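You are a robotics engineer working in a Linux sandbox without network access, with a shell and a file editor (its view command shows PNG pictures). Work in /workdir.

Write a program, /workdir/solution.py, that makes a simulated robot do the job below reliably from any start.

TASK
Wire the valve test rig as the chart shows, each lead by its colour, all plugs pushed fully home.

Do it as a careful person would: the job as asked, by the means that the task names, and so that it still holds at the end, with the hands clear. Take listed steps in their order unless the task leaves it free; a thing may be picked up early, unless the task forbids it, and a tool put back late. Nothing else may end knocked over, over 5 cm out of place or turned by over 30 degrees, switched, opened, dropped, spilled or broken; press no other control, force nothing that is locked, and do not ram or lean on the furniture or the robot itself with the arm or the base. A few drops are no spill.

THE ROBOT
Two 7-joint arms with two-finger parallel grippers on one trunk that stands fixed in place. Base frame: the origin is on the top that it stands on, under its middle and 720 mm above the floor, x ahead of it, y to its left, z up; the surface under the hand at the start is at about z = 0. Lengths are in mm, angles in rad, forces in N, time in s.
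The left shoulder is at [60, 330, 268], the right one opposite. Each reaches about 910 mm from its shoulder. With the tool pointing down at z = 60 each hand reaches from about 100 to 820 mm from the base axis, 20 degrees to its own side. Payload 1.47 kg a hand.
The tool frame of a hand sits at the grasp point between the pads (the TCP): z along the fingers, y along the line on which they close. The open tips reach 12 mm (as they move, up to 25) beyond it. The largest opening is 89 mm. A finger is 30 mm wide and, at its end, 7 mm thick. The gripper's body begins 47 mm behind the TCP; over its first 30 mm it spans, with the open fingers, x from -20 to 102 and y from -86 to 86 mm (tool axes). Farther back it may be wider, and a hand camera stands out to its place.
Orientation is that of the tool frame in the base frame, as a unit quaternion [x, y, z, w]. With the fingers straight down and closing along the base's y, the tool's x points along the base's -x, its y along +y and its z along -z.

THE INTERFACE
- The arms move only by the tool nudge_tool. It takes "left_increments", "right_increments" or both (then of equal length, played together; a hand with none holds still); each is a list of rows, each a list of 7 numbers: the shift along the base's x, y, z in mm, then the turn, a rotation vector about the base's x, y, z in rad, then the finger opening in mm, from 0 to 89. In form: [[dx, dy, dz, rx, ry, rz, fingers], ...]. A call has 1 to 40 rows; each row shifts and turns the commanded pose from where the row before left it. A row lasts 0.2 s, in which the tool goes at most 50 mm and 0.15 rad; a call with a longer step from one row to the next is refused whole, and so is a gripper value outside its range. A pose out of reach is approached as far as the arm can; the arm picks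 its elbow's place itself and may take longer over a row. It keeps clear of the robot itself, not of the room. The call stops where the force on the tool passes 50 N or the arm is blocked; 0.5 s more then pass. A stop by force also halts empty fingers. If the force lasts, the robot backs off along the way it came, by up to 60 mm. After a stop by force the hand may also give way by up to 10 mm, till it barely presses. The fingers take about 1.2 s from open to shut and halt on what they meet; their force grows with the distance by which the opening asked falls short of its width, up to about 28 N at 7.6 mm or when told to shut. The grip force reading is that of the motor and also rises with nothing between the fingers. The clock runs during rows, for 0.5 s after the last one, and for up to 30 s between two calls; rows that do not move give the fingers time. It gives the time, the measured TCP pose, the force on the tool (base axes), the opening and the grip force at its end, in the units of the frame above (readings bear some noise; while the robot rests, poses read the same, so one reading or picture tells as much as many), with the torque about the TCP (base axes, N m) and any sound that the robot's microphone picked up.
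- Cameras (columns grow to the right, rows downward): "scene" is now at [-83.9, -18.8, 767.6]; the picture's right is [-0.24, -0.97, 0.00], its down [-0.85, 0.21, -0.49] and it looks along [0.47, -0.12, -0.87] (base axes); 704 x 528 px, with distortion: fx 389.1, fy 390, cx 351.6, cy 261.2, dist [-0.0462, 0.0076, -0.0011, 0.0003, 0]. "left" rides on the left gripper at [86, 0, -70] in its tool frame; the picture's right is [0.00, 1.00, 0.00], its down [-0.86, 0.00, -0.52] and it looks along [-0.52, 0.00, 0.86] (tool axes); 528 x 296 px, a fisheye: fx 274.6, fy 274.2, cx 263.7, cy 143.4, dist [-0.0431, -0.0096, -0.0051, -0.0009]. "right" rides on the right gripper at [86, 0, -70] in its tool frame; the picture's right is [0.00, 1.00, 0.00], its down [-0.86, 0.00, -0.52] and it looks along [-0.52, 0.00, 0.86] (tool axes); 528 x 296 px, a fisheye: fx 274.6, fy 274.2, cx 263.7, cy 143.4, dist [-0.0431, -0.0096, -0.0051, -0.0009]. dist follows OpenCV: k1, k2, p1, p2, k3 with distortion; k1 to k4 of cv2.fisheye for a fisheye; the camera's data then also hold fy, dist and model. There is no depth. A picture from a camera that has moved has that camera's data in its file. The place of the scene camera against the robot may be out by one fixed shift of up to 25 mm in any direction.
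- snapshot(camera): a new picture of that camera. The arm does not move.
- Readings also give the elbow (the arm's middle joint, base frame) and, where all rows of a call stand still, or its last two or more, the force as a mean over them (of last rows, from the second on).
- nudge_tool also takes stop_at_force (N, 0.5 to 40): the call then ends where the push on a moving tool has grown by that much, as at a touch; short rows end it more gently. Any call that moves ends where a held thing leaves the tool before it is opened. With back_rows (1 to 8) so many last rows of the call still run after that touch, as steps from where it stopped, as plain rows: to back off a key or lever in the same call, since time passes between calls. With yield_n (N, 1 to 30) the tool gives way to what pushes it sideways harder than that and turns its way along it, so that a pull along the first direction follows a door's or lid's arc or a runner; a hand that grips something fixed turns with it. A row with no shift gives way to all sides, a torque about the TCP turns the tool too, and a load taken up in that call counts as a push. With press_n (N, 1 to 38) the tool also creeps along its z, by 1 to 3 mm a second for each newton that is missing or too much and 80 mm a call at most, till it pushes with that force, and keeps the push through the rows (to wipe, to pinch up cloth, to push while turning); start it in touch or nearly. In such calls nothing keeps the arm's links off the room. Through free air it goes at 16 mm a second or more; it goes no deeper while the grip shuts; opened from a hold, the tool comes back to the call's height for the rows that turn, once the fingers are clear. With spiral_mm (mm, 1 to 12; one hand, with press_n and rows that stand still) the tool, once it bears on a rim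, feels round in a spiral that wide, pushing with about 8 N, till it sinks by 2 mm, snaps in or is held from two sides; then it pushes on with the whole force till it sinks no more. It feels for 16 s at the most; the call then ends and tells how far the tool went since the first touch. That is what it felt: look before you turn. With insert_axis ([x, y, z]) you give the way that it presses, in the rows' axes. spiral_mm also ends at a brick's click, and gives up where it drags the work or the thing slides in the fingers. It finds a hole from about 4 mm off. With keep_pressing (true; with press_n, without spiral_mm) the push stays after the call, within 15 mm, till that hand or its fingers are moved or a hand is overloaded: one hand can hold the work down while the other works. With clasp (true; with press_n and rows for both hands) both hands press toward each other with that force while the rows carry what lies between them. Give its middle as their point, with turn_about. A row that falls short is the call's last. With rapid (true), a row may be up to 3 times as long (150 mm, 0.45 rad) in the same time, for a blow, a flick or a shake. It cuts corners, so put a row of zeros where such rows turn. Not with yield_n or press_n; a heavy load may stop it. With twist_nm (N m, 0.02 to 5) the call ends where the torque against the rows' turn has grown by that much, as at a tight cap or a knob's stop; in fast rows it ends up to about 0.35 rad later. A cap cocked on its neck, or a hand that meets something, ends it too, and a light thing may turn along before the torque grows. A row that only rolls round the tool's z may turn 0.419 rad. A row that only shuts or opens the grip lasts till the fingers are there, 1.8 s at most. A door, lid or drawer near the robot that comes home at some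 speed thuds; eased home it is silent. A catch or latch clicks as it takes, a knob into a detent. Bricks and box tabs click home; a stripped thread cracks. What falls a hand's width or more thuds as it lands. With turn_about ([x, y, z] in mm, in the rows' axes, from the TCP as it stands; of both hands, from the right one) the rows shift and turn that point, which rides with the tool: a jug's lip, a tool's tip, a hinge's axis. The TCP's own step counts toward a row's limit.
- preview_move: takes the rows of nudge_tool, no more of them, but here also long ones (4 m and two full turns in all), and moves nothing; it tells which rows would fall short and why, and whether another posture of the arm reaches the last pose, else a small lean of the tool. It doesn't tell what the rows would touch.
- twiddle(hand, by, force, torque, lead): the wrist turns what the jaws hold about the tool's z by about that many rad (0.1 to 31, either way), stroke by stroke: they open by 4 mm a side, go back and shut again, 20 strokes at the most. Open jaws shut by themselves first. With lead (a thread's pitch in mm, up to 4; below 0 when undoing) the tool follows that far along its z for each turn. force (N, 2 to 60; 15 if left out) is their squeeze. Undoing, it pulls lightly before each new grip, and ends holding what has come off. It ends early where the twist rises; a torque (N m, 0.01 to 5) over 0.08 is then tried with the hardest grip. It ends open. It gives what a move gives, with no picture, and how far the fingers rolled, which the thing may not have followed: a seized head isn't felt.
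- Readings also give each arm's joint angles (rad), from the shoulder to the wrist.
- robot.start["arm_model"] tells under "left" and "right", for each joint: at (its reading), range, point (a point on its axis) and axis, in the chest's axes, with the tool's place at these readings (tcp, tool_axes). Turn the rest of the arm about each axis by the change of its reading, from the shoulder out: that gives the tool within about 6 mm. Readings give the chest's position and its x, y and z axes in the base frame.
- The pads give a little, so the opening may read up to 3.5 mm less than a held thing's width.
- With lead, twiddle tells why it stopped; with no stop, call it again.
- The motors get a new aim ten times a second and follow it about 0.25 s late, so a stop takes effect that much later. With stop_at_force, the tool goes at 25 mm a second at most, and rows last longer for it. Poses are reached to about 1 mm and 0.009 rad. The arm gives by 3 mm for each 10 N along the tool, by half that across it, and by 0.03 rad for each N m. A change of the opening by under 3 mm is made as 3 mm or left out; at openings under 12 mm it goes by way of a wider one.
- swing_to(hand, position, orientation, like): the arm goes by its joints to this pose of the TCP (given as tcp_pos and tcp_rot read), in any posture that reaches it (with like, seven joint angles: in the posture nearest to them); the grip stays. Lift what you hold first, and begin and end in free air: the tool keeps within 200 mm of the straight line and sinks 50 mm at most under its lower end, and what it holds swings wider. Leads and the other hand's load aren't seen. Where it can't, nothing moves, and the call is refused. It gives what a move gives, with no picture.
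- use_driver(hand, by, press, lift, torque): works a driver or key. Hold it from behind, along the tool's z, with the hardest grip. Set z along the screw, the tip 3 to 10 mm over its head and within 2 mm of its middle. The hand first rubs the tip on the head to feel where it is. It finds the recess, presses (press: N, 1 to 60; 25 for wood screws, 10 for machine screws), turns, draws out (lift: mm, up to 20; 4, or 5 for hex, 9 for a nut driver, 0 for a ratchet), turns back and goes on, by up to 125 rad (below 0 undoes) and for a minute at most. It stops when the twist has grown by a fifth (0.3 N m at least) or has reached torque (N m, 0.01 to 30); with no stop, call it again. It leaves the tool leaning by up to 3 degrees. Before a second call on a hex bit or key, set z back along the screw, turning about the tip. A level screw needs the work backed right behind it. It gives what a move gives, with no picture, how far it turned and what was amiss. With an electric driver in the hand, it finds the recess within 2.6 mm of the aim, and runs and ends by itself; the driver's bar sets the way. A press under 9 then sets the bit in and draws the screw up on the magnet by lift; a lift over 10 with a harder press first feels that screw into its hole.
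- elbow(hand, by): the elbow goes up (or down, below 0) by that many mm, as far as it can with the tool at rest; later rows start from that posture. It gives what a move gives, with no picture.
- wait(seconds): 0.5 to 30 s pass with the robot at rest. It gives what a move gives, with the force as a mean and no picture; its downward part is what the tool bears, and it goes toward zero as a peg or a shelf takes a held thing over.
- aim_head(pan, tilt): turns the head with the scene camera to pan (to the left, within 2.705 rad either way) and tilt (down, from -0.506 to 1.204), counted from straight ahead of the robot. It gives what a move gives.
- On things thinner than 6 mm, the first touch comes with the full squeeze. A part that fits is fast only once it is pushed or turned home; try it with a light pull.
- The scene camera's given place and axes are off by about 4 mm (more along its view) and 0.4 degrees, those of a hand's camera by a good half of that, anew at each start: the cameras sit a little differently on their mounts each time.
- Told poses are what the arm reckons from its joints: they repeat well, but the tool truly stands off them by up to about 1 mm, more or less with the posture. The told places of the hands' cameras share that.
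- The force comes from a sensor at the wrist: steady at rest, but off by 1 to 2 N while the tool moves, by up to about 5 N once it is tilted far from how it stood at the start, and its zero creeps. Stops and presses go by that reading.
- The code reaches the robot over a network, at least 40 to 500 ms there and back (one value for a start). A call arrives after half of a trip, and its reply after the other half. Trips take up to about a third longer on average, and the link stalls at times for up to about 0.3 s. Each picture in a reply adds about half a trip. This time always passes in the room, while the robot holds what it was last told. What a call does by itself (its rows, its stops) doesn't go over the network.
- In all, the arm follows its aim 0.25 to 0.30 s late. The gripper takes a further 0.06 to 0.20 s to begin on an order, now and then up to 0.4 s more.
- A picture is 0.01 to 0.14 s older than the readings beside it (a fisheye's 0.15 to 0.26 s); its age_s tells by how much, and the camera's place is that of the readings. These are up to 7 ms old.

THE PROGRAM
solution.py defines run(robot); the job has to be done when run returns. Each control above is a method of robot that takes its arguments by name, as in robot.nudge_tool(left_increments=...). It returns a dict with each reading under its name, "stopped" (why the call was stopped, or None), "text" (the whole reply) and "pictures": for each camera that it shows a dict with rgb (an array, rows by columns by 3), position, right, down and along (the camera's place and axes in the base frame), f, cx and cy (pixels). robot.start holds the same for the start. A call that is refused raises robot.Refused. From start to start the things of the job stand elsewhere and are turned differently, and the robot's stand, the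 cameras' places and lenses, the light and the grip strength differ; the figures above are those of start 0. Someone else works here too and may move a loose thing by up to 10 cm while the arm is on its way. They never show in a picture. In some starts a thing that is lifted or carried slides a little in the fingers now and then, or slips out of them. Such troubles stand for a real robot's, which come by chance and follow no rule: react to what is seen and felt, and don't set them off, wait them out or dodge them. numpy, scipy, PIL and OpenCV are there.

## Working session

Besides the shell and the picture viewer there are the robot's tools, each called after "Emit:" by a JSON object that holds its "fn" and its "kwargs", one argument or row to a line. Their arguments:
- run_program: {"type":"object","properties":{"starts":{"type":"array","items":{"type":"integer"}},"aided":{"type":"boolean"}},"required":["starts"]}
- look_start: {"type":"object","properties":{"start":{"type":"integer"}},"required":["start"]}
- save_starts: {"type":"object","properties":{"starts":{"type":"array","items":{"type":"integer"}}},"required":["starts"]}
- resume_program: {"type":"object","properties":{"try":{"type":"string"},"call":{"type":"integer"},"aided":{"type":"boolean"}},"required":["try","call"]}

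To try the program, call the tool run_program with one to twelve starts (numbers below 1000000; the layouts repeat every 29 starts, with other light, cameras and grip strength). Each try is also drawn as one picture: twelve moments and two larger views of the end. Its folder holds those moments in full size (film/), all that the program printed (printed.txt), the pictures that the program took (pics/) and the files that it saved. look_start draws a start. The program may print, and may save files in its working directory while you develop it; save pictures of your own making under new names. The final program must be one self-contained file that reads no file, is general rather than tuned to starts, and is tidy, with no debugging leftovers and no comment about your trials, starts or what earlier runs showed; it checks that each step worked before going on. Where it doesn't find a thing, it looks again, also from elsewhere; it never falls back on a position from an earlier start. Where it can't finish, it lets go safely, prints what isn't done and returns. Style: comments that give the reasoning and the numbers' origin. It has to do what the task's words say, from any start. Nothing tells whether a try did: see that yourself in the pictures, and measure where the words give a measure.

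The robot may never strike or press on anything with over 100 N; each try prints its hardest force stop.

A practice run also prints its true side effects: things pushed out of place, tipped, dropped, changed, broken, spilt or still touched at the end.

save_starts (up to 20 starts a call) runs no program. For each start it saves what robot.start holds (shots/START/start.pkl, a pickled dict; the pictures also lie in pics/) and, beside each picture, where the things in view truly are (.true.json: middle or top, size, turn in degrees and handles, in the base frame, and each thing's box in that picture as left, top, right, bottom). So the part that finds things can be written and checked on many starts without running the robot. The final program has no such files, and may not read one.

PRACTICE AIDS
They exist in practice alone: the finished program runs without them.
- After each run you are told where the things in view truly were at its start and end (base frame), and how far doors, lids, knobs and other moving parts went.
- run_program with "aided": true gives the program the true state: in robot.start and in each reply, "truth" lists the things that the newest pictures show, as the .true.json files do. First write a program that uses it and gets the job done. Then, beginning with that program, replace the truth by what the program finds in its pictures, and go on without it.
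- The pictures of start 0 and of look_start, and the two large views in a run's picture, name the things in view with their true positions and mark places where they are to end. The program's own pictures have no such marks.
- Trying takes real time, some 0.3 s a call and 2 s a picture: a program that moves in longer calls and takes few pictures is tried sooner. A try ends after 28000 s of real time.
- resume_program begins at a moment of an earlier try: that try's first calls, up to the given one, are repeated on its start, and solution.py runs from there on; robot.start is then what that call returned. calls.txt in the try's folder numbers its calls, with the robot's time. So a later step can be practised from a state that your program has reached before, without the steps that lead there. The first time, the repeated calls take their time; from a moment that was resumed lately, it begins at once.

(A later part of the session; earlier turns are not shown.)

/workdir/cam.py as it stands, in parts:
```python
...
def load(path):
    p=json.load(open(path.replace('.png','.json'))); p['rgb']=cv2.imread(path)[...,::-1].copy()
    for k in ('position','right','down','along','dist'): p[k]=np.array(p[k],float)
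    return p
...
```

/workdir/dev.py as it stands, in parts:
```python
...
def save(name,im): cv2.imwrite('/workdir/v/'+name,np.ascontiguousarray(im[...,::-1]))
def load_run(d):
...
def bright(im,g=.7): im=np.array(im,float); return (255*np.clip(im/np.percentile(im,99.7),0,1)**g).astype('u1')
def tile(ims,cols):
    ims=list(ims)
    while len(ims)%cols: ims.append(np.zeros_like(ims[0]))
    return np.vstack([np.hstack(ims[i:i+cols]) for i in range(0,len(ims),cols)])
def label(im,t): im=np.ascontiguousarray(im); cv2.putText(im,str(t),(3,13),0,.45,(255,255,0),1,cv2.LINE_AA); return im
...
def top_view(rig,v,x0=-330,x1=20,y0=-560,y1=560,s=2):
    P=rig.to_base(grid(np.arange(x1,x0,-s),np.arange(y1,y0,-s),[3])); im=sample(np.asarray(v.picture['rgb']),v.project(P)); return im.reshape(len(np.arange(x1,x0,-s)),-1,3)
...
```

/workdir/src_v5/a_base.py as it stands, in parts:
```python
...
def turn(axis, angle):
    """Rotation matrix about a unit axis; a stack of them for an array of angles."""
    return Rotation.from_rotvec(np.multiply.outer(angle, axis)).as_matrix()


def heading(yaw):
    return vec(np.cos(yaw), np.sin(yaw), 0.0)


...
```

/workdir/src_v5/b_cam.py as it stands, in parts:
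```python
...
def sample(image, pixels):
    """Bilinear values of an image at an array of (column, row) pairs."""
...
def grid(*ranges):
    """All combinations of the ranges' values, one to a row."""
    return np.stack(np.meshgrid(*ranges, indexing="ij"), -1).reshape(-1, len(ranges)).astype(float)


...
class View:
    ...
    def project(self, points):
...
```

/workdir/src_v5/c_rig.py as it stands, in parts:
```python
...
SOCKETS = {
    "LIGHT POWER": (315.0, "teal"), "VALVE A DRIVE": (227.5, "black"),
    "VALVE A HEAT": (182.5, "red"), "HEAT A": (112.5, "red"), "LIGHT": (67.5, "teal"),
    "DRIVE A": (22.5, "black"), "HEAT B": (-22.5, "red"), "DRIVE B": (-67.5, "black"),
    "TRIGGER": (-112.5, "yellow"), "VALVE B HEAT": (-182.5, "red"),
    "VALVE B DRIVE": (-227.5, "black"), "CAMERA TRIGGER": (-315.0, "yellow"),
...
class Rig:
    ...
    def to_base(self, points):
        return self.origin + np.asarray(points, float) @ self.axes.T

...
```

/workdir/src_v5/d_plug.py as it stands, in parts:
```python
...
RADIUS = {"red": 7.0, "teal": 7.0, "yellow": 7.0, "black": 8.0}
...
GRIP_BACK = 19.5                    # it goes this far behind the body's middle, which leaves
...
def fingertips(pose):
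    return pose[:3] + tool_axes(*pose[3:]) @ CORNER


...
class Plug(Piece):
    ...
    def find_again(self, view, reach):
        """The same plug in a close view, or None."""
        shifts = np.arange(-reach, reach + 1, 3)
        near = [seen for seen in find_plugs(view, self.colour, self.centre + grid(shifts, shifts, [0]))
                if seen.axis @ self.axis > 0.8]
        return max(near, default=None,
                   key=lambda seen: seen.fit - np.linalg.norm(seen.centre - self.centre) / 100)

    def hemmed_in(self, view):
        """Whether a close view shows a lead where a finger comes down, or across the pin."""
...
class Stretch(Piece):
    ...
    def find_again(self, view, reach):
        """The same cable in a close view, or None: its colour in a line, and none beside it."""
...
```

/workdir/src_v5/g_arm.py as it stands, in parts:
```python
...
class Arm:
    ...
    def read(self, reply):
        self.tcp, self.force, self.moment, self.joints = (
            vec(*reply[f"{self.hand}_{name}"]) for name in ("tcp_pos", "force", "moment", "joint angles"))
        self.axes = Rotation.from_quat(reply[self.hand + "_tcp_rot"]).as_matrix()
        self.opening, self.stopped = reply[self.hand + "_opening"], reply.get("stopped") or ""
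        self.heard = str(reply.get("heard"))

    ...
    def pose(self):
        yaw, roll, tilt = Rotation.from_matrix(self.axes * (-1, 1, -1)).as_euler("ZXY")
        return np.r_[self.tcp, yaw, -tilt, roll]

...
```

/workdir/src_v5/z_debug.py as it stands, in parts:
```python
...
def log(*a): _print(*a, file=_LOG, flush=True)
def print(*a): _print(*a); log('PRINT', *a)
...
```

```bash
cd /workdir && grep -E '^(RIG|SURVEY|DO|PRINT|INSPECT)' runs/030_start127/log.txt | sed 's/socket \[[^]]*\] aim \[[^]]*\]//' | cut -c1-300 | head -150; python -c "
import pickle
L=pickle.load(open('layouts.pkl','rb'))
print({k:tuple(round(float(x)) for x in L[k]) for k in range(29)})"
```

```text
RIG [424.9  11.1   0. ] -0.21485917317405867 [ 16.    0.2 -10.5] [array([-0.4, -0.1,  3.7]), array([0.3, 0.9, 3.1])]
SURVEY 36 HEATA:(-33,72,-87|0.90) TRIGGER:(-56,-111,102|0.77) DRIVEB:(-137,-67,79|0.69) LIGHT:(-157,71,-91|0.80) DRIVEA:(-81,143,-91|0.81) HEATB:(-89,37,69|0.91) VAHEAT:(-49,427,91|0.95) VBHEAT:(-213,-296,-112|0.91) VADRIVE:(-78,499,89|0.79) VBDRIVE:(-231,-409,-106|0.86) LIGHTPOWER:(-140,426,86|0.77
DO 41 tow left HEAT A  [-36.6 154.2  29.1  36.1  32.1   0. ] [-106.9  160.7   29.1   76.2   32.1    0. ]
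SURVEY 67 HEATA:(-116,80,-96|0.89) TRIGGER:(-56,-111,103|0.77) DRIVEB:(-137,-67,79|0.71) LIGHT:(-157,71,-91|0.77) DRIVEA:(-81,143,-90|0.78) HEATB:(-89,37,70|0.93) VAHEAT:(-45,427,71|0.93) VBHEAT:(-213,-295,-112|0.91) VADRIVE:(-78,498,89|0.78) VBDRIVE:(-231,-409,-106|0.87) LIGHTPOWER:(-140,427,87|0.7
DO 72 tow left TRIGGER  [ -55.8 -119.3   29.1   62.7   32.1    0. ] [ -79.9 -127.3   29.1   61.4   32.1    0. ] BODY
SURVEY 96 HEATA:(-116,80,-96|0.89) TRIGGER:(-75,-118,73|0.77) DRIVEB:(-137,-67,79|0.68) LIGHT:(-157,71,-91|0.80) DRIVEA:(-82,143,-91|0.79) HEATB:(-89,37,70|0.92) VAHEAT:(-45,426,71|0.93) VBHEAT:(-213,-295,-112|0.92) VADRIVE:(-78,498,89|0.75) VBDRIVE:(-231,-409,-106|0.87) LIGHTPOWER:(-140,426,88|0.76
DO 101 connect right HEAT A  [-115.    89.3   27.1  -96.4   10.     0. ]
SURVEY 144 TRIGGER:(-75,-119,74|0.78) DRIVEB:(-137,-67,79|0.69) LIGHT:(-157,71,-91|0.80) DRIVEA:(-82,152,111|0.51) HEATB:(-89,38,70|0.93) VAHEAT:(-66,392,61|0.94) VBHEAT:(-213,-296,-112|0.91) VADRIVE:(-78,499,89|0.77) VBDRIVE:(-231,-409,-106|0.88) LIGHTPOWER:(-140,427,87|0.77) CAMERATRIGGER:(22,-447
DO 149 connect left TRIGGER  [ -77.6 -127.4   27.1   74.3   10.     0. ]
SURVEY 192 DRIVEB:(-137,-67,79|0.70) LIGHT:(-157,71,-91|0.79) DRIVEA:(-83,156,114|0.58) HEATB:(-89,37,70|0.92) VAHEAT:(-66,392,59|0.93) VBHEAT:(-213,-296,-112|0.92) VADRIVE:(-78,499,88|0.78) VBDRIVE:(-231,-409,-106|0.86) LIGHTPOWER:(-140,427,87|0.79) CAMERATRIGGER:(-27,-378,-59|0.71)
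DO 197 tow right CAMERA TRIGGER  [ -59.7 -340.    26.3  -39.9    5.7    0. ] [ -99.7 -332.1   26.3  -39.9    5.7    0. ]
SURVEY 221 DRIVEB:(-137,-67,79|0.66) LIGHT:(-157,71,-91|0.79) DRIVEA:(-79,147,-87|0.51) HEATB:(-89,37,70|0.92) VAHEAT:(-66,392,59|0.93) VBHEAT:(-213,-296,-109|0.92) VADRIVE:(-78,499,89|0.77) VBDRIVE:(-231,-410,-107|0.87) LIGHTPOWER:(-140,427,87|0.81) CAMERATRIGGER:(-66,-372,-58|0.80)
DO 226 connect left DRIVE B  [-139.1  -76.4   27.1   79.3   10.     0. ]
PRINT DRIVE B: no room for the fingers
SURVEY 236 DRIVEB:(-138,-65,78|0.71) LIGHT:(-157,71,-91|0.80) DRIVEA:(-85,159,112|0.59) HEATB:(-89,37,70|0.92) VAHEAT:(-66,392,59|0.94) VBHEAT:(-213,-296,-111|0.92) VADRIVE:(-78,499,89|0.78) VBDRIVE:(-231,-407,-107|0.84) LIGHTPOWER:(-140,428,87|0.80) CAMERATRIGGER:(-66,-372,-58|0.79)
DO 241 tow right DRIVE B  [-155.5 -191.5   26.3  264.1    5.7    0. ] [-320.8 -122.7   26.3  194.9    5.7    0. ]
SURVEY 274 DRIVEB:(-209,-58,29|0.74) LIGHT:(-157,71,-91|0.80) DRIVEA:(-80,147,-86|0.51) HEATB:(-89,37,70|0.93) VAHEAT:(-66,392,59|0.94) VBHEAT:(-214,-295,-112|0.94) VADRIVE:(-78,500,91|0.76) VBDRIVE:(-285,-336,-54|0.83) LIGHTPOWER:(-140,428,86|0.79) CAMERATRIGGER:(-66,-372,-59|0.79)
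DO 279 connect left DRIVE B  [-216.7  -62.5   27.1   29.3   10.     0. ]
SURVEY 330 LIGHT:(-157,71,-91|0.80) DRIVEA:(-84,159,113|0.63) HEATB:(-89,37,71|0.92) VAHEAT:(-66,392,59|0.93) VBHEAT:(-214,-295,-112|0.94) VADRIVE:(-78,499,89|0.78) VBDRIVE:(-268,-298,-120|0.79) LIGHTPOWER:(-140,426,87|0.78) CAMERATRIGGER:(-66,-372,-59|0.80)
DO 335 connect right LIGHT  [-156.8   80.3   27.1  -90.7   10.     0. ]
SURVEY 381 DRIVEA:(-80,146,-89|0.51) HEATB:(-89,37,70|0.92) VAHEAT:(-66,392,60|0.94) VBHEAT:(-213,-295,-112|0.93) VADRIVE:(-78,500,89|0.76) VBDRIVE:(-267,-297,-121|0.75) LIGHTPOWER:(-150,353,89|0.81) CAMERATRIGGER:(-66,-372,-60|0.83)
DO 386 connect right DRIVE A  [-80.2 154.9  27.1 -88.6  10.    0. ]
PRINT DRIVE A: no room for the fingers
SURVEY 396 DRIVEA:(-83,140,-91|0.72) HEATB:(-89,37,70|0.92) VAHEAT:(-65,392,59|0.93) VBHEAT:(-213,-295,-110|0.94) VADRIVE:(-78,499,89|0.73) VBDRIVE:(-267,-297,-121|0.73) LIGHTPOWER:(-150,354,88|0.81) CAMERATRIGGER:(-66,-372,-58|0.80)
DO 401 tow left DRIVE A  [-80.5 224.6  26.3  77.3   5.7   0. ] [-168.3  152.2   26.3   77.3    5.7    0. ]
SURVEY 429 DRIVEA:(-107,144,24|0.60) HEATB:(-89,37,70|0.92) VAHEAT:(-112,323,39|0.84) VBHEAT:(-213,-295,-111|0.94) VADRIVE:(-88,403,68|0.80) VBDRIVE:(-267,-297,-121|0.73) LIGHTPOWER:(-150,340,83|0.81) CAMERATRIGGER:(-66,-372,-57|0.81)
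DO 434 connect left DRIVE A  [-115.   140.    27.1   24.3   10.     0. ]
PRINT DRIVE A: no room for the fingers
SURVEY 445 HEATB:(-88,39,69|0.93) VAHEAT:(-113,323,38|0.88) VBHEAT:(-213,-296,-110|0.94) VADRIVE:(-88,403,68|0.81) VBDRIVE:(-267,-297,-121|0.74) LIGHTPOWER:(-150,339,83|0.80) CAMERATRIGGER:(-66,-372,-58|0.79) DRIVEA:(-107,144,22|0.56)
DO 450 connect left HEAT B  [-91.2  30.2  27.1  69.3  10.    0. ]
SURVEY 494 VAHEAT:(-112,323,39|0.88) VBHEAT:(-211,-290,-109|0.95) VADRIVE:(-88,401,66|0.80) VBDRIVE:(-268,-297,-121|0.73) LIGHTPOWER:(-150,339,84|0.79) CAMERATRIGGER:(-66,-372,-58|0.80) DRIVEA:(-104,144,24|0.60)
DO 499 connect left VALVE A HEAT  [-120.8  316.    27.8   39.3   14.     0. ]
PRINT VALVE A HEAT: no room for the fingers
SURVEY 513 VAHEAT:(-112,324,38|0.79) VBHEAT:(-211,-290,-107|0.95) VADRIVE:(-89,403,67|0.80) VBDRIVE:(-268,-297,-121|0.71) LIGHTPOWER:(-151,340,84|0.74) CAMERATRIGGER:(-66,-372,-58|0.80) DRIVEA:(-105,144,24|0.63)
DO 518 tow left VALVE B HEAT  [-210.2 -287.4   26.3   72.9    5.7    0. ] [-186.1 -295.3   26.3   72.9    5.7    0. ] BODY
SURVEY 544 VAHEAT:(-112,323,39|0.87) VBHEAT:(-187,-299,-108|0.94) VADRIVE:(-89,402,68|0.79) VBDRIVE:(-268,-297,-121|0.72) LIGHTPOWER:(-150,339,84|0.79) CAMERATRIGGER:(-66,-372,-58|0.80) DRIVEA:(-105,144,25|0.63)
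DO 549 connect right VALVE B HEAT  [-183.9 -290.6   27.1 -107.9   10.     0. ]
SURVEY 615 VAHEAT:(-113,323,39|0.88) VADRIVE:(-89,403,67|0.80) VBDRIVE:(-260,-284,-114|0.76) LIGHTPOWER:(-150,339,84|0.80) CAMERATRIGGER:(-66,-371,-58|0.78) DRIVEA:(-104,145,24|0.62)
DO 620 connect left VALVE A DRIVE  [-92.  394.4  27.1  67.1  10.    0. ]
SURVEY 674 VAHEAT:(-109,322,49|0.94) VBDRIVE:(-261,-285,-114|0.78) LIGHTPOWER:(-150,340,83|0.80) CAMERATRIGGER:(-66,-372,-60|0.78) DRIVEA:(-101,142,12|0.58)
DO 679 tow right VALVE B DRIVE  [-257.1 -276.2   29.1 -113.6   32.1    0. ] [-232.1 -268.9   29.1 -137.2   32.1    0. ] BODY
SURVEY 703 VAHEAT:(-109,322,49|0.93) VBDRIVE:(-236,-277,-118|0.74) LIGHTPOWER:(-150,339,83|0.81) CAMERATRIGGER:(-66,-372,-58|0.78) DRIVEA:(-102,142,11|0.62)
DO 708 tow left VALVE B DRIVE  [-231.8 -268.7   29.1 -117.9   32.1    0. ] [-207.7 -292.6   29.1 -117.9   32.1    0. ] BODY
SURVEY 738 VAHEAT:(-110,322,49|0.93) VBDRIVE:(-207,-297,-101|0.84) LIGHTPOWER:(-150,339,83|0.81) CAMERATRIGGER:(-66,-372,-58|0.79) DRIVEA:(-103,142,14|0.64)
DO 743 tow right VALVE B DRIVE  [-206.8 -294.3   26.3   78.6    5.7    0. ] [-182.8 -302.2   26.3   78.6    5.7    0. ] BODY
SURVEY 771 VAHEAT:(-110,322,49|0.92) LIGHTPOWER:(-150,339,84|0.82) CAMERATRIGGER:(-66,-372,-59|0.78) DRIVEA:(-103,142,13|0.64) VBDRIVE:(-182,-308,-88|0.88)
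DO 776 connect left LIGHT POWER  [-151.3  330.5   27.1   83.6   10.     0. ]
SURVEY 821 VAHEAT:(-76,338,91|0.94) CAMERATRIGGER:(-66,-372,-59|0.79) DRIVEA:(-69,164,32|0.63) VBDRIVE:(-182,-308,-88|0.88)
DO 826 connect right CAMERA TRIGGER  [ -70.7 -364.2   27.1  -59.3   10.     0. ]
SURVEY 871 VAHEAT:(-77,338,91|0.95) DRIVEA:(-71,163,32|0.70) VBDRIVE:(-183,-309,-89|0.86)
DO 876 connect left DRIVE A  [-78.2 158.4  27.1  32.1  10.    0. ]
PRINT DRIVE A: no room for the fingers
SURVEY 886 VAHEAT:(-77,338,92|0.94) DRIVEA:(-68,165,29|0.66) VBDRIVE:(-183,-309,-89|0.86)
DO 891 tow left DRIVE A  [-56.6 165.9  26.3  42.8   5.7   0. ] [-160.2   77.5   26.3   42.8    5.7    0. ]
PRINT DRIVE A: the fingers did not take hold cleanly
SURVEY 911 VAHEAT:(-77,339,91|0.94) DRIVEA:(-68,161,36|0.69) VBDRIVE:(-183,-309,-89|0.86)
DO 916 tow left DRIVE A  [-53.7 166.1  26.3  40.7   5.7   0. ] [-141.3   61.8   26.3   40.7    5.7    0. ]
PRINT DRIVE A: a finger came down on something
SURVEY 933 VAHEAT:(-77,338,90|0.93) VBDRIVE:(-183,-307,-89|0.87) DRIVEA:(-67,160,36|0.70)
DO 938 connect right VALVE B DRIVE  [-183.  -295.9   27.8  -88.6   14.     0. ]
SURVEY 1006 VAHEAT:(-77,338,91|0.93) DRIVEA:(-67,160,37|0.68)
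DO 1011 connect left DRIVE A  [-74.4 154.3  27.1  37.1  10.    0. ]
PRINT DRIVE A: a finger came down on something
SURVEY 1029 VAHEAT:(-77,338,90|0.95) DRIVEA:(-67,160,41|0.66)
DO 1034 tow left VALVE A HEAT  [-76.6 335.8  26.3 270.    5.7   0. ] [-116.6  327.6   26.3  270.     5.7    0. ] BODY
SURVEY 1060 VAHEAT:(-112,335,106|0.95) DRIVEA:(-66,156,49|0.68)
DO 1065 connect left VALVE A HEAT  [-108.9  324.3   27.8  106.4   14.     0. ]
SURVEY 1113 DRIVEA:(-65,143,50|0.73)
DO 1118 tow left DRIVE A  [-68.3 141.7  29.1  49.2  32.1   0. ] [-77.3 167.   29.1  19.1  32.1   0. ]
PRINT DRIVE A: the fingers did not take hold cleanly
SURVEY 1138 DRIVEA:(-66,142,53|0.74)
DO 1143 tow left DRIVE A  [-67.7 141.7  29.1  49.2  32.1   0. ] [-139.2   21.4   29.1   49.2   32.1    0. ]
PRINT DRIVE A: the fingers did not take hold cleanly
SURVEY 1162 DRIVEA:(-66,144,55|0.68)
DO 1167 tow left DRIVE A  [-59.4 156.5  26.3  46.    5.7   0. ] [-131.    36.2   26.3   46.     5.7    0. ]
PRINT DRIVE A: a finger came down on something
SURVEY 1184 DRIVEA:(-66,143,52|0.71)
DO 1189 tow left DRIVE A  [-58.7 153.4  26.3  47.7   5.7   0. ] [-130.2   33.1   26.3   47.7    5.7    0. ]
PRINT DRIVE A: no way on for the left arm
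SURVEY 1199 DRIVEA:(-65,145,50|0.76)
SURVEY 1240 DRIVEA:(-65,145,50|0.76)
DO 1245 tow right DRIVE A  [-166.5  186.2   26.3  -67.4    5.7    0. ] [-188.9  290.4   26.3 -101.2    5.7    0. ]
PRINT DRIVE A: the lead snagged
SURVEY 1275 DRIVEA:(-66,137,44|0.76)
DO 1280 connect left DRIVE A  [-72.  130.5  27.1  44.3  10.    0. ]
PRINT DRIVE A: the lead snagged
SURVEY 1312 DRIVEA:(-64,138,43|0.78)
DO 1317 connect left DRIVE A  [-71.1 131.7  27.1  42.9  10.    0. ]
PRINT DRIVE A: the plug did not go into its socket
SURVEY 1383 DRIVEA:(-65,138,43|0.74)
SURVEY 1424 DRIVEA:(-65,135,39|0.75)
DO 1429 tow left DRIVE A  [-54.1 143.8  29.1   4.3  32.1   0. ] [-124.7   21.6   29.1   44.4   32.1    0. ]
PRINT DRIVE A: no room for the fingers
SURVEY 1440 DRIVEA:(-61,137,44|0.71)
DO 1445 tow left DRIVE A  [-62.3 133.3  29.1  41.7  32.1   0. ] [-133.8   13.    29.1   41.7   32.1    0. ]
PRINT DRIVE A: a finger came down on something
SURVEY 1463 DRIVEA:(-66,137,41|0.75)
DO 1468 tow left DRIVE A  [-53.9 147.1  29.1  19.4  32.1   0. ] [-125.    26.    29.1   36.6   32.1    0. ]
PRINT DRIVE A: no room for the fingers
SURVEY 1479 DRIVEA:(-64,136,39|0.76)
DO 1484 tow left DRIVE A  [-54.1 143.8  29.1   1.8  32.1   0. ] [-124.8   21.6   29.1   41.9   32.1    0. ]
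PRINT DRIVE A: no room for the fingers
SURVEY 1495 DRIVEA:(-61,137,40|0.71)
DO 1500 tow left DRIVE A  [-59.8 136.9  29.1  23.9  32.1   0. ] [-130.9   15.8   29.1   41.1   32.1    0. ]
PRINT DRIVE A: a finger came down on something
SURVEY 1518 DRIVEA:(-66,137,40|0.72)
SURVEY 1559 DRIVEA:(-67,138,41|0.73)
DO 1564 tow right DRIVE A  [-154.4  183.1   26.3  125.4    5.7    0. ] [-195.6  254.5   26.3  107.8    5.7    0. ]
PRINT DRIVE A: the lead snagged
SURVEY 1600 DRIVEA:(-61,153,53|0.66)
DO 1605 tow left DRIVE A  [-51.2 169.8  29.1  22.2  32.1   0. ] [-186.1  112.1   29.1   50.9   32.1    0. ]
PRINT DRIVE A: no way on for the left arm
SURVEY 1616 DRIVEA:(-57,155,58|0.66)
DO 1621 tow left DRIVE A  [-63.2 148.5  29.1  29.2  32.1   0. ] [-197.9   90.9   29.1   57.9   32.1    0. ] BODY
PRINT DRIVE A: the lead snagged
SURVEY 1651 DRIVEA:(-61,151,33|0.65)
DO 1656 tow left DRIVE A  [-63.3 150.4  26.3  20.8   5.7   0. ] [-150.8   30.1   26.3   20.8    5.7    0. ]
PRINT DRIVE A: the fingers did not take hold cleanly
SURVEY 1676 DRIVEA:(-64,154,39|0.68)
SURVEY 1717 DRIVEA:(-61,153,36|0.71)
DO 1722 tow left DRIVE A  [-47.3 163.   29.1  42.   32.1   0. ] [-183.1  106.5   29.1   42.    32.1    0. ]
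PRINT DRIVE A: no way on for the left arm
SURVEY 1732 DRIVEA:(-61,156,39|0.57)
SURVEY 1773 DRIVEA:(-64,150,37|0.72)
DO 1818 press left VALVE A DRIVE  [-23.4 227.8  59.4  -0.2  10.    0. ]
SURVEY 1847 DRIVEA:(-61,156,39|0.57)
DO 1852 press right DRIVE B  [-22.7 -66.7  58.9  -0.2  10.    0. ]
SURVEY 1881 DRIVEA:(-61,156,39|0.57)
DO 1886 press right VALVE B DRIVE  [ -24.7 -226.7   59.5   -0.2   14.     0. ]
SURVEY 1915 DRIVEA:(-61,156,39|0.57)
DO 1920 press left HEAT A  [-23.4 112.8  60.4  -0.2  10.    0. ]
SURVEY 1969 DRIVEA:(-61,156,39|0.57)
DO 1974 press left VALVE A HEAT  [-25.3 182.8  61.1  -0.2  14.    0. ]
SURVEY 2003 DRIVEA:(-61,156,39|0.57)
DO 2008 press right HEAT B  [-22.7 -21.7  59.9  -0.2  10.    0. ]
SURVEY 2038 DRIVEA:(-61,156,39|0.57)
DO 2043 press right VALVE B HEAT  [ -22.7 -181.7   59.9   -0.2   10.     0. ]
SURVEY 2071 DRIVEA:(-61,156,39|0.57)
DO 2076 press left LIGHT  [-23.4  67.8  60.4  -0.2  10.    0. ]
SURVEY 2125 DRIVEA:(-61,156,39|0.57)
DO 2130 press left LIGHT POWER  [-23.4 315.3  60.4  -0.2  10.    0. ]
SURVEY 2158 DRIVEA:(-61,156,39|0.57)
DO 2163 press right TRIGGER  [ -22.7 -111.7   59.9   -0.2   10.     0. ]
SURVEY 2191 DRIVEA:(-61,156,39|0.57)
DO 2196 press right CAMERA TRIGGER  [ -22.7 -314.2   59.9   -0.2   10.     0. ]
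SURVEY 2225 DRIVEA:(-61,156,39|0.57)
SURVEY 2266 DRIVEA:(-64,151,37|0.78)
INSPECT VALVE A DRIVE True
INSPECT VALVE A HEAT True
INSPECT LIGHT POWER TrueTraceback (most recent call last):
  File "<string>", line 4, in <module>
    print({k:tuple(round(float(x)) for x in L[k]) for k in range(29)})
             ~~~~~^^^^^^^^^^^^^^^^^^^^^^^^^^^^^^^
  File "<string>", line 4, in <genexpr>
    print({k:tuple(round(float(x)) for x in L[k]) for k in range(29)})
                         ~~~~~^^^
TypeError: float() argument must be a string or a real number, not 'list'
```

```bash
cd /workdir && python -c "
exec(open('dev.py').read())
L=pickle.load(open('layouts.pkl','rb'))
print({k:tuple(round(float(x)) for x in L[k][:2]) for k in range(29)})
d='runs/030_start127'
rig,M,view=load_run(d)
ims=[]
for n in (36,67,144,381,429,674,821,1113):
    ims.append(label(bright(top_view(rig,view(n+3),x0=-260,x1=20,y0=-40,y1=540,s=1)),n))
save('a.png',tile(ims,2))
"
```

```text
{0: (423, -138), 1: (423, -38), 2: (423, -138), 3: (423, -138), 4: (423, 12), 5: (423, -38), 6: (423, -38), 7: (373, -138), 8: (423, -138), 9: (373, 112), 10: (323, -188), 11: (423, 12), 12: (423, -138), 13: (423, -138), 14: (423, -138), 15: (423, -138), 16: (373, -138), 17: (423, -38), 18: (423, -138), 19: (373, -188), 20: (423, -88), 21: (423, -38), 22: (423, -38), 23: (373, -188), 24: (423, -88), 25: (423, -138), 26: (423, -38), 27: (423, -38), 28: (423, -138)}
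```

View /workdir/v/a.png

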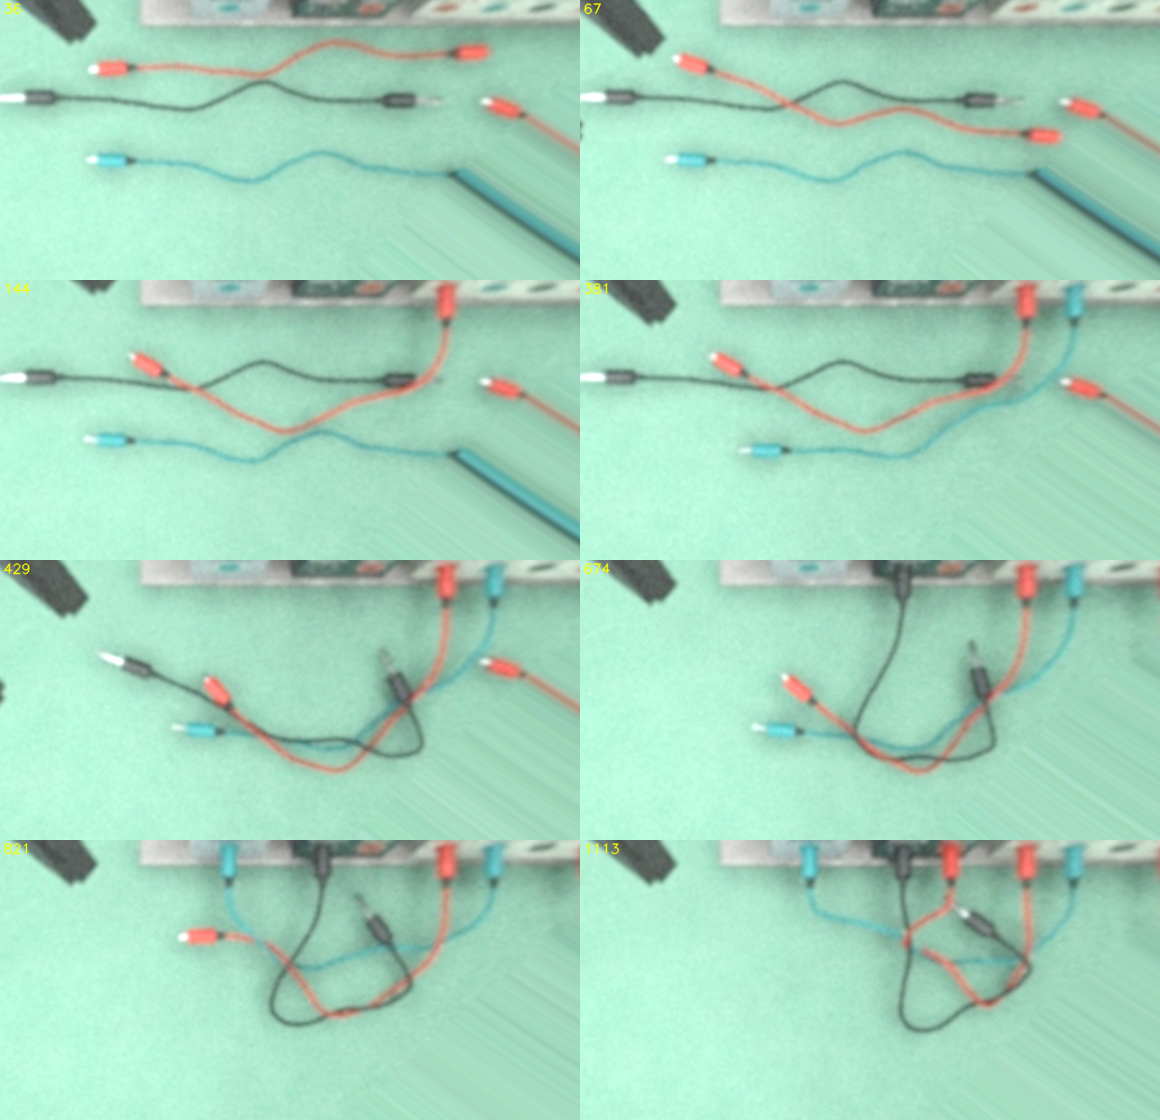

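```bash
cd /workdir && cat > seq.py <<'E'
import sys,re
for d in sys.argv[1:]:
    out=[]
    for l in open(d+'/log.txt'):
        if l.startswith('DO'):
            m=re.match(r'DO (\d+) (\w+) (\w+) (.*?) socket',l); out.append(f"{m[1]}:{m[2][0]}{'B' if 'BODY' in l else ''}{m[3][0].upper()}-{m[4].replace('VALVE ','V').replace(' ','').replace('CAMERA','C').replace('LIGHTPOWER','LP')}")
        elif l.startswith('PRINT') and ':' in l and out:
            t=l.split(': ',1)[1]; out[-1]+='!'+next((k for w,k in (('no room','room'),('came down','down'),('held up','HELD'),('snagged','SNAG'),('not where','lost'),('cleanly','hold'),('no way','way'),('did not go','INSERT'),('slipped','SLIP'),('come up','UP')) if w in t),t.strip())
    print(d[5:],len(out),' '.join(out[:48]),'\n')
E
python seq.py runs/030_start{116,117,118,119,121,122,123,124,128,130} runs/026*
```

```text
030_start116 14 40:tBL-HEATA 69:cR-HEATA 117:cL-TRIGGER 165:cL-DRIVEB 221:cR-LIGHT 271:cR-DRIVEA 328:cL-HEATB 381:cL-VAHEAT 435:tR-VBHEAT 470:cR-VBHEAT 529:cL-VADRIVE 587:cR-VBDRIVE 643:cL-LP 691:cR-CTRIGGER 

030_start117 15 40:tBL-TRIGGER 69:tL-DRIVEA 103:cR-HEATA 152:cL-TRIGGER 209:tR-CTRIGGER 240:cL-DRIVEB 296:cR-LIGHT 346:cR-DRIVEA 408:cL-HEATB 458:cL-VAHEAT 509:cR-VBHEAT 583:cL-VADRIVE 642:cR-VBDRIVE 700:cL-LP 762:cR-CTRIGGER 

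030_start118 15 39:tL-HEATA 68:tBR-TRIGGER 101:cR-HEATA 153:cL-TRIGGER 205:tBR-CTRIGGER 234:cL-DRIVEB 289:cR-LIGHT 338:cR-DRIVEA 399:cL-HEATB 451:cL-VAHEAT 505:cR-VBHEAT 562:cL-VADRIVE 621:cR-VBDRIVE 683:cL-LP 733:cR-CTRIGGER 

030_start119 14 39:tBL-HEATA 72:tBL-TRIGGER 105:cR-HEATA 152:cL-TRIGGER 201:cL-DRIVEB 264:cR-LIGHT 311:cR-DRIVEA 370:cL-HEATB 420:cL-VAHEAT 477:cR-VBHEAT 533:cL-VADRIVE 592:cR-VBDRIVE 656:cL-LP 707:cR-CTRIGGER 

030_start121 19 39:tL-TRIGGER 72:cR-HEATA 123:cL-TRIGGER 171:cL-DRIVEB 231:cR-LIGHT 281:cR-DRIVEA 339:cL-HEATB 390:cL-VAHEAT 441:cR-VBHEAT!room 456:tL-VBHEAT 489:cR-VBHEAT 537:cL-VADRIVE!room 553:cL-VBDRIVE 609:cL-LP!room 624:tL-LP 658:cL-LP 710:tR-VADRIVE 739:cL-VADRIVE 795:cR-CTRIGGER 

030_start122 21 39:tBL-HEATA 69:tBL-TRIGGER!HELD 106:tBR-TRIGGER 139:cR-HEATA 192:tBL-VAHEAT 223:cL-TRIGGER 274:tR-CTRIGGER 306:cL-DRIVEB 362:cR-LIGHT 413:cR-DRIVEA 472:cL-VAHEAT 528:tBR-VBHEAT 559:tR-HEATB!HELD 596:tR-HEATB!HELD 633:tL-HEATB 666:cR-VBHEAT 741:cL-VADRIVE 826:cR-VBDRIVE 888:cL-LP 937:cR-CTRIGGER 986:cL-HEATB 

030_start123 16 41:tL-HEATA 72:cR-HEATA 121:cL-TRIGGER 174:cL-DRIVEB!room 189:tL-DRIVEB 218:cL-DRIVEB 276:cR-LIGHT 347:cR-DRIVEA 408:cL-HEATB 457:cL-VAHEAT 510:tBR-VBHEAT 545:cR-VBHEAT 618:cL-VADRIVE 676:cR-VBDRIVE 739:cL-LP 787:cR-CTRIGGER 

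030_start124 21 39:tL-TRIGGER 76:cR-HEATA!room 93:tL-HEATA 125:cR-HEATA 172:tBL-VAHEAT 203:cL-TRIGGER 255:tBR-CTRIGGER 286:cL-DRIVEB 342:cR-LIGHT 393:cR-DRIVEA 448:tBR-HEATB 486:cR-HEATB 559:cL-VAHEAT 616:cR-VBHEAT 669:cL-VADRIVE 726:cR-VBDRIVE 784:cL-LP 832:cR-CTRIGGER 923:pR-VBDRIVE 955:pR-VBHEAT 1032:pR-VBHEAT 

030_start128 47 39:tBL-HEATA!hold 68:tL-HEATA 102:cR-HEATA 151:tL-VAHEAT 182:cL-TRIGGER 236:cL-DRIVEB!room 251:tR-DRIVEB 282:cR-DRIVEB!room 298:cR-LIGHT 346:cR-DRIVEA 404:cL-HEATB 456:cL-VAHEAT 507:tBR-VBHEAT!down 530:cL-VADRIVE 588:cR-VBDRIVE 648:cL-LP 699:cR-CTRIGGER 752:tL-VBHEAT 785:cR-VBHEAT 840:cL-DRIVEB!room 856:tL-DRIVEB!down 879:tL-DRIVEB!way 895:tL-DRIVEB!room 919:cL-DRIVEB!room 978:tL-DRIVEB!down 1001:tL-DRIVEB!down 1023:tL-DRIVEB!down 1045:tL-DRIVEB!lost 1065:tL-DRIVEB!down 1135:tL-DRIVEB!room 1158:tL-DRIVEB!down 1228:tL-DRIVEB!lost 1248:tL-DRIVEB!SNAG 1279:tL-DRIVEB!SNAG 1315:cL-DRIVEB!room 1330:cL-DRIVEB 1431:pR-DRIVEA 1464:pL-VADRIVE 1497:pR-VBDRIVE 1530:pR-HEATA 1563:pL-VAHEAT 1597:pR-HEATB 1631:pR-VBHEAT 1664:pR-LIGHT 1754:pL-LP 1787:pR-TRIGGER 1821:pR-CTRIGGER 

030_start130 14 39:cL-HEATA 89:cL-TRIGGER 137:cL-DRIVEB 198:cR-DRIVEA 258:cR-HEATB 306:cL-VAHEAT 354:cR-LIGHT!room 369:tL-LIGHT 404:cR-LIGHT 456:cR-VBHEAT 505:cL-VADRIVE 562:cR-VBDRIVE 623:cL-LP 672:cR-CTRIGGER 

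026_start16 23 40:tL-HEATA 74:tL-TRIGGER 107:cR-HEATA 148:cL-TRIGGER 197:tL-CTRIGGER 230:cL-DRIVEB 285:tR-CTRIGGER 316:cR-LIGHT!down 341:tL-LIGHT 370:cR-LIGHT 416:cR-DRIVEA 468:cL-HEATB 514:cL-VAHEAT!room 529:tL-VAHEAT 563:tBL-VAHEAT 595:tBR-VBHEAT!down 618:tR-VBHEAT 650:cR-VBHEAT 710:cL-VADRIVE 765:cR-VBDRIVE 821:cL-LP 866:cR-CTRIGGER 914:cL-VAHEAT 

026_start19 22 48:tR-HEATA!HELD 69:tR-HEATA 112:tL-TRIGGER!down 139:tL-TRIGGER 172:cR-HEATA!down 199:cR-TRIGGER 254:cR-DRIVEB 313:cL-LIGHT!HELD 326:cL-LIGHT 385:tBR-DRIVEA 420:cR-DRIVEA 480:cR-HEATB 542:tL-VAHEAT 573:cL-VAHEAT 616:cR-VBHEAT 665:tBL-VADRIVE!way 685:tBL-VADRIVE 719:cL-VADRIVE 773:cR-VBDRIVE 830:cL-LP 875:cR-CTRIGGER 925:cR-HEATA 

026_start22 25 39:tL-HEATA 69:cR-HEATA 115:cL-TRIGGER 164:cL-DRIVEB 215:cR-DRIVEA 267:cL-HEATB 312:cR-VBHEAT!room 335:cL-VAHEAT!room 350:tL-VBHEAT 379:cR-VBHEAT!room 400:cL-VADRIVE 455:cR-VBDRIVE!room 478:tL-VBDRIVE 509:cR-VBDRIVE!room 524:cL-LP 569:tL-LIGHT!HELD 612:cR-LIGHT!room 627:tR-LIGHT 662:cL-VAHEAT 707:cR-CTRIGGER 754:cL-LIGHT 798:cL-VBHEAT 844:cR-VBDRIVE!room 859:tL-VBDRIVE 890:cR-VBDRIVE 

026_start9 24 49:tBL-HEATA!HELD 73:tBL-HEATA!HELD 96:tBL-HEATA 132:tR-TRIGGER 163:cL-TRIGGER 228:tR-CTRIGGER 257:cL-DRIVEB 317:tBL-LIGHT!lost 337:cL-LIGHT 402:cL-DRIVEA!down 432:tL-DRIVEA 467:tL-DRIVEA 502:cL-HEATB 550:cL-VAHEAT 601:tR-VBHEAT 630:cR-VBHEAT 676:cL-VADRIVE 734:cR-VBDRIVE 802:cL-LP 852:cR-CTRIGGER 895:cL-HEATA!room 916:cL-DRIVEA 985:tL-HEATA 1026:cL-HEATA 
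```

```bash
cd /workdir && python -c "
exec(open('dev.py').read())
d='runs/030_start128'
rig,M,view=load_run(d)
ims=[]
for n in (146,231,277,341,451,583,835,1310):
    ims.append(label(bright(top_view(rig,view(n+1),x0=-300,x1=20,y0=-480,y1=120,s=1)),n))
save('a.png',tile(ims,2))
"; grep -E '^(SURVEY|DO|PRINT)' runs/030_start128/log.txt | sed 's/socket \[[^]]*\] aim \[[^]]*\]//' | cut -c1-200 | sed -n 9,24p
```

```text
DO 151 tow left VALVE A HEAT  [-68.2 345.   26.3 237.7   5.7   0. ] [-92.2 337.   26.3 237.7   5.7   0. ]
SURVEY 177 TRIGGER:(-155,23,89|0.77) DRIVEB:(-105,-59,86|0.76) LIGHT:(-110,100,-84|0.76) DRIVEA:(-280,-7,-86|0.76) HEATB:(-202,55,79|0.94) VAHEAT:(-67,375,55|0.94) VBHEAT:(-272,-292,-102|0.90) VADRIVE
DO 182 connect left TRIGGER  [-154.9   14.    27.1   89.3   10.     0. ]
SURVEY 231 DRIVEB:(-107,-51,89|0.76) LIGHT:(-109,99,-86|0.74) DRIVEA:(-280,-7,-85|0.76) HEATB:(-202,55,78|0.93) VAHEAT:(-67,375,55|0.95) VBHEAT:(-272,-292,-102|0.88) VADRIVE:(-300,350,91|0.81) VBDRIVE
DO 236 connect left DRIVE B  [-107.2  -60.4   27.1   89.3   10.     0. ]
PRINT DRIVE B: no room for the fingers
SURVEY 246 DRIVEB:(-107,-57,88|0.85) LIGHT:(-110,97,-88|0.73) DRIVEA:(-280,-7,-85|0.75) HEATB:(-202,55,79|0.94) VAHEAT:(-67,375,54|0.94) VBHEAT:(-272,-292,-102|0.87) VADRIVE:(-300,350,91|0.79) VBDRIVE
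DO 251 tow right DRIVE B  [ -99.3 -185.6   26.3  280.5    5.7    0. ] [-184.9 -146.    26.3  239.8    5.7    0. ]
SURVEY 277 DRIVEB:(-69,-96,28|0.53) LIGHT:(-109,99,-84|0.76) DRIVEA:(-280,-7,-85|0.76) HEATB:(-202,55,79|0.94) VAHEAT:(-67,375,54|0.94) VBHEAT:(-272,-291,-103|0.85) VADRIVE:(-300,349,89|0.81) VBDRIVE:
DO 282 connect right DRIVE B  [-76.6 -99.8  27.1  27.9  10.    0. ]
PRINT DRIVE B: no room for the fingers
SURVEY 293 LIGHT:(-107,96,-86|0.82) DRIVEA:(-280,-6,-84|0.77) HEATB:(-202,55,79|0.94) VAHEAT:(-67,375,55|0.94) VBHEAT:(-272,-292,-101|0.92) VADRIVE:(-298,354,94|0.82) VBDRIVE:(-139,-374,-76|0.78) LIGH
DO 298 connect right LIGHT  [-107.2  105.2   27.1  -86.4   10.     0. ]
SURVEY 341 DRIVEA:(-280,-7,-85|0.73) HEATB:(-202,55,79|0.93) VAHEAT:(-68,375,54|0.96) VBHEAT:(-272,-291,-103|0.88) VADRIVE:(-300,349,91|0.83) VBDRIVE:(-139,-374,-76|0.78) LIGHTPOWER:(-149,354,88|0.83)
DO 346 connect right DRIVE A  [-281.     2.1   27.1  -85.    10.     0. ]
SURVEY 399 HEATB:(-202,55,78|0.93) VAHEAT:(-68,375,54|0.96) VBHEAT:(-272,-292,-102|0.89) VADRIVE:(-266,256,126|0.76) VBDRIVE:(-139,-373,-76|0.80) LIGHTPOWER:(-149,354,89|0.85) CAMERATRIGGER:(-159,-321
```

View /workdir/v/a.png

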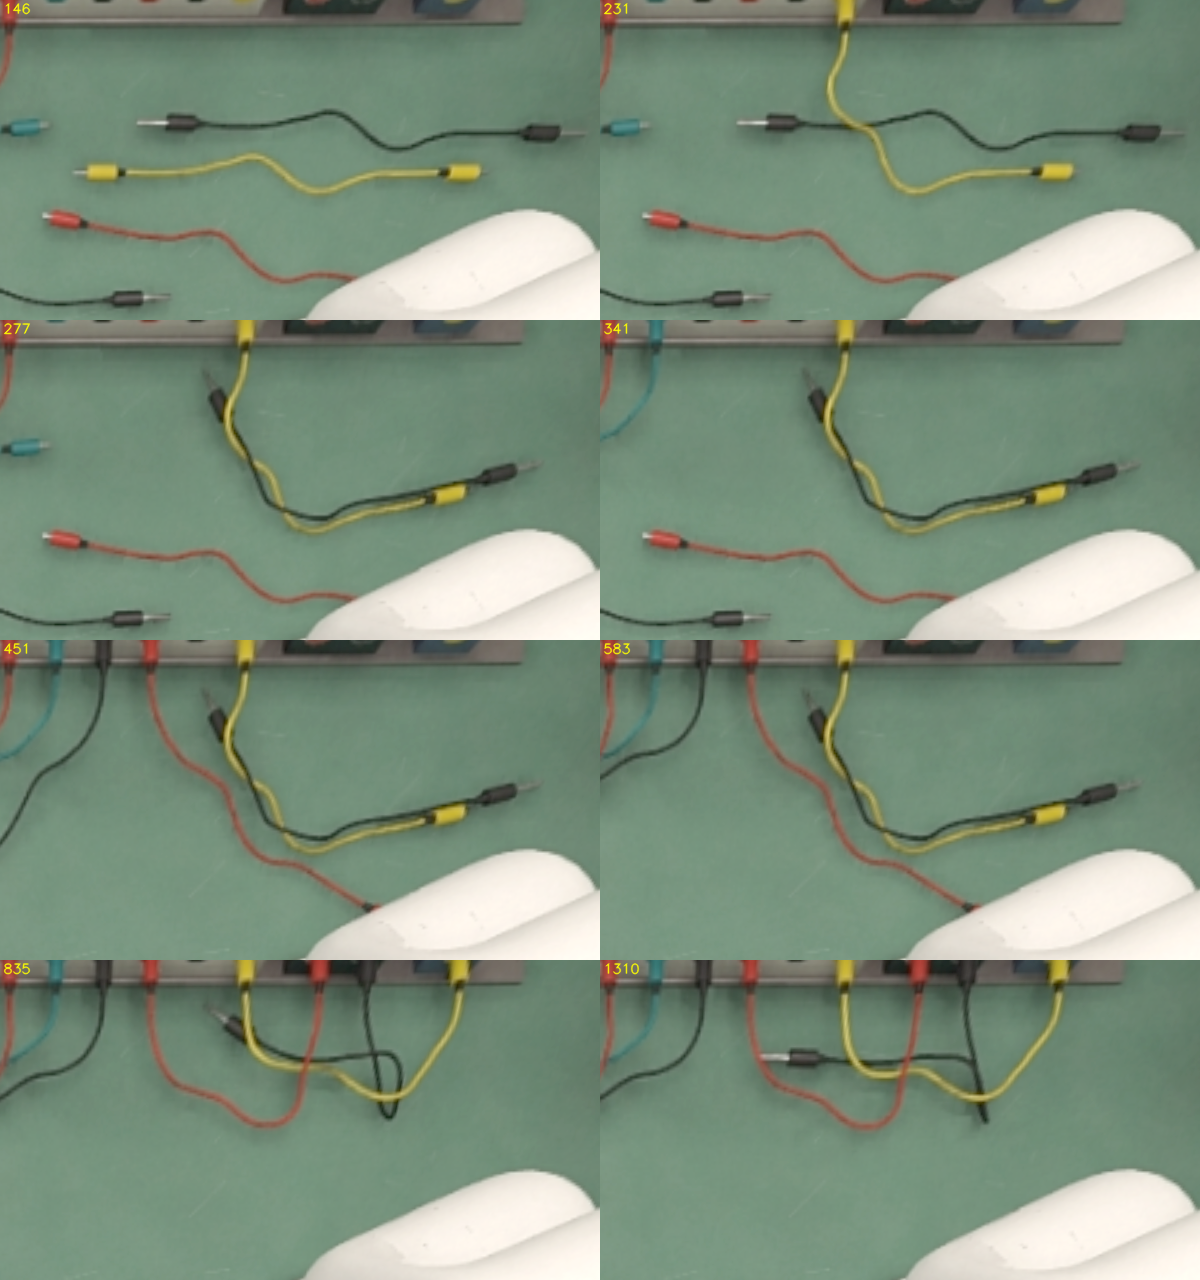

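```bash
cd /workdir && cat > t62.py <<'E'
exec(open('dev.py').read())
import re
cases=[]
for d in sorted(glob.glob('runs/030*')+glob.glob('runs/026*')):
    L=open(d+'/log.txt').read().split('\n'); rig,M,view=load_run(d)
    for i,l in enumerate(L):
        m=re.match(r'DO (\d+) connect (\w+) (.*?) socket .* aim \[.*?\] \[(.*?)\]',l)
        if not m: continue
        j=i+1; snaps=[]; res='ok'
        while j<len(L) and not L[j].startswith(('SURVEY','DO')):
            if 'take<connect snap' in L[j]: snaps.append(int(L[j].split()[0]))
            if L[j].startswith('PRINT') and ': ' in L[j]: res=L[j].split(': ')[1]; break
            j+=1
        if not snaps: continue
        g=np.array(m[4].split(),float); pose=np.r_[rig.to_base(g[:3]),np.radians(g[3:])]; col=SOCKETS[m[3]][1]
        p=Plug(col,fingertips(pose)*(1,1,0)+GRIP_BACK*heading(pose[3])+RADIUS[col]*Z,heading(pose[3]))
        v=view(snaps[0]); q=p.find_again(v,27)
        if q is None: continue
        cases.append((d,int(m[1]),snaps,res,(q.colour,q.centre,q.axis,q.fit),bool(q.hemmed_in(v))))
pickle.dump(cases,open('cases62.pkl','wb'))
print(len(cases))
E
python t62.py; cat > t63.py <<'E'
exec(open('dev.py').read())
cases=pickle.load(open('cases62.pkl','rb')); ims=[]; R={}
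for d,n,snaps,res,q,hem in cases:
    if not (hem or 'down' in res or 'clean' in res): continue
    if d not in R: R[d]=load_run(d)
    rig,M,view=R[d]; v=view(snaps[0]); q=Plug(*q)
    P=q.centre*(1,1,0)+grid(np.arange(55,-45,-.7),np.arange(40,-40,-.7),[3])@turn(Z,q.yaw).T
    im=bright(sample(np.asarray(v.picture['rgb']),v.project(P)).reshape(143,-1,3),.8)
    for s in (1,-1):
        a=(int((40-s*(RADIUS[q.colour]+3.5))/.7),int((55-3)/.7)); b=(int((40-s*17)/.7),int((55+19)/.7)); cv2.rectangle(im,a,b,(255,0,255),1)
    im=label(im,f"{d.split('start')[1]}:{n}"); cv2.putText(im,('H ' if hem else '')+res[:12],(3,138),0,.4,(255,255,0),1,cv2.LINE_AA); ims.append(im)
print(len(ims)); save('a.png',tile(ims,11))
E
python t63.py
```

```text
256
51
```

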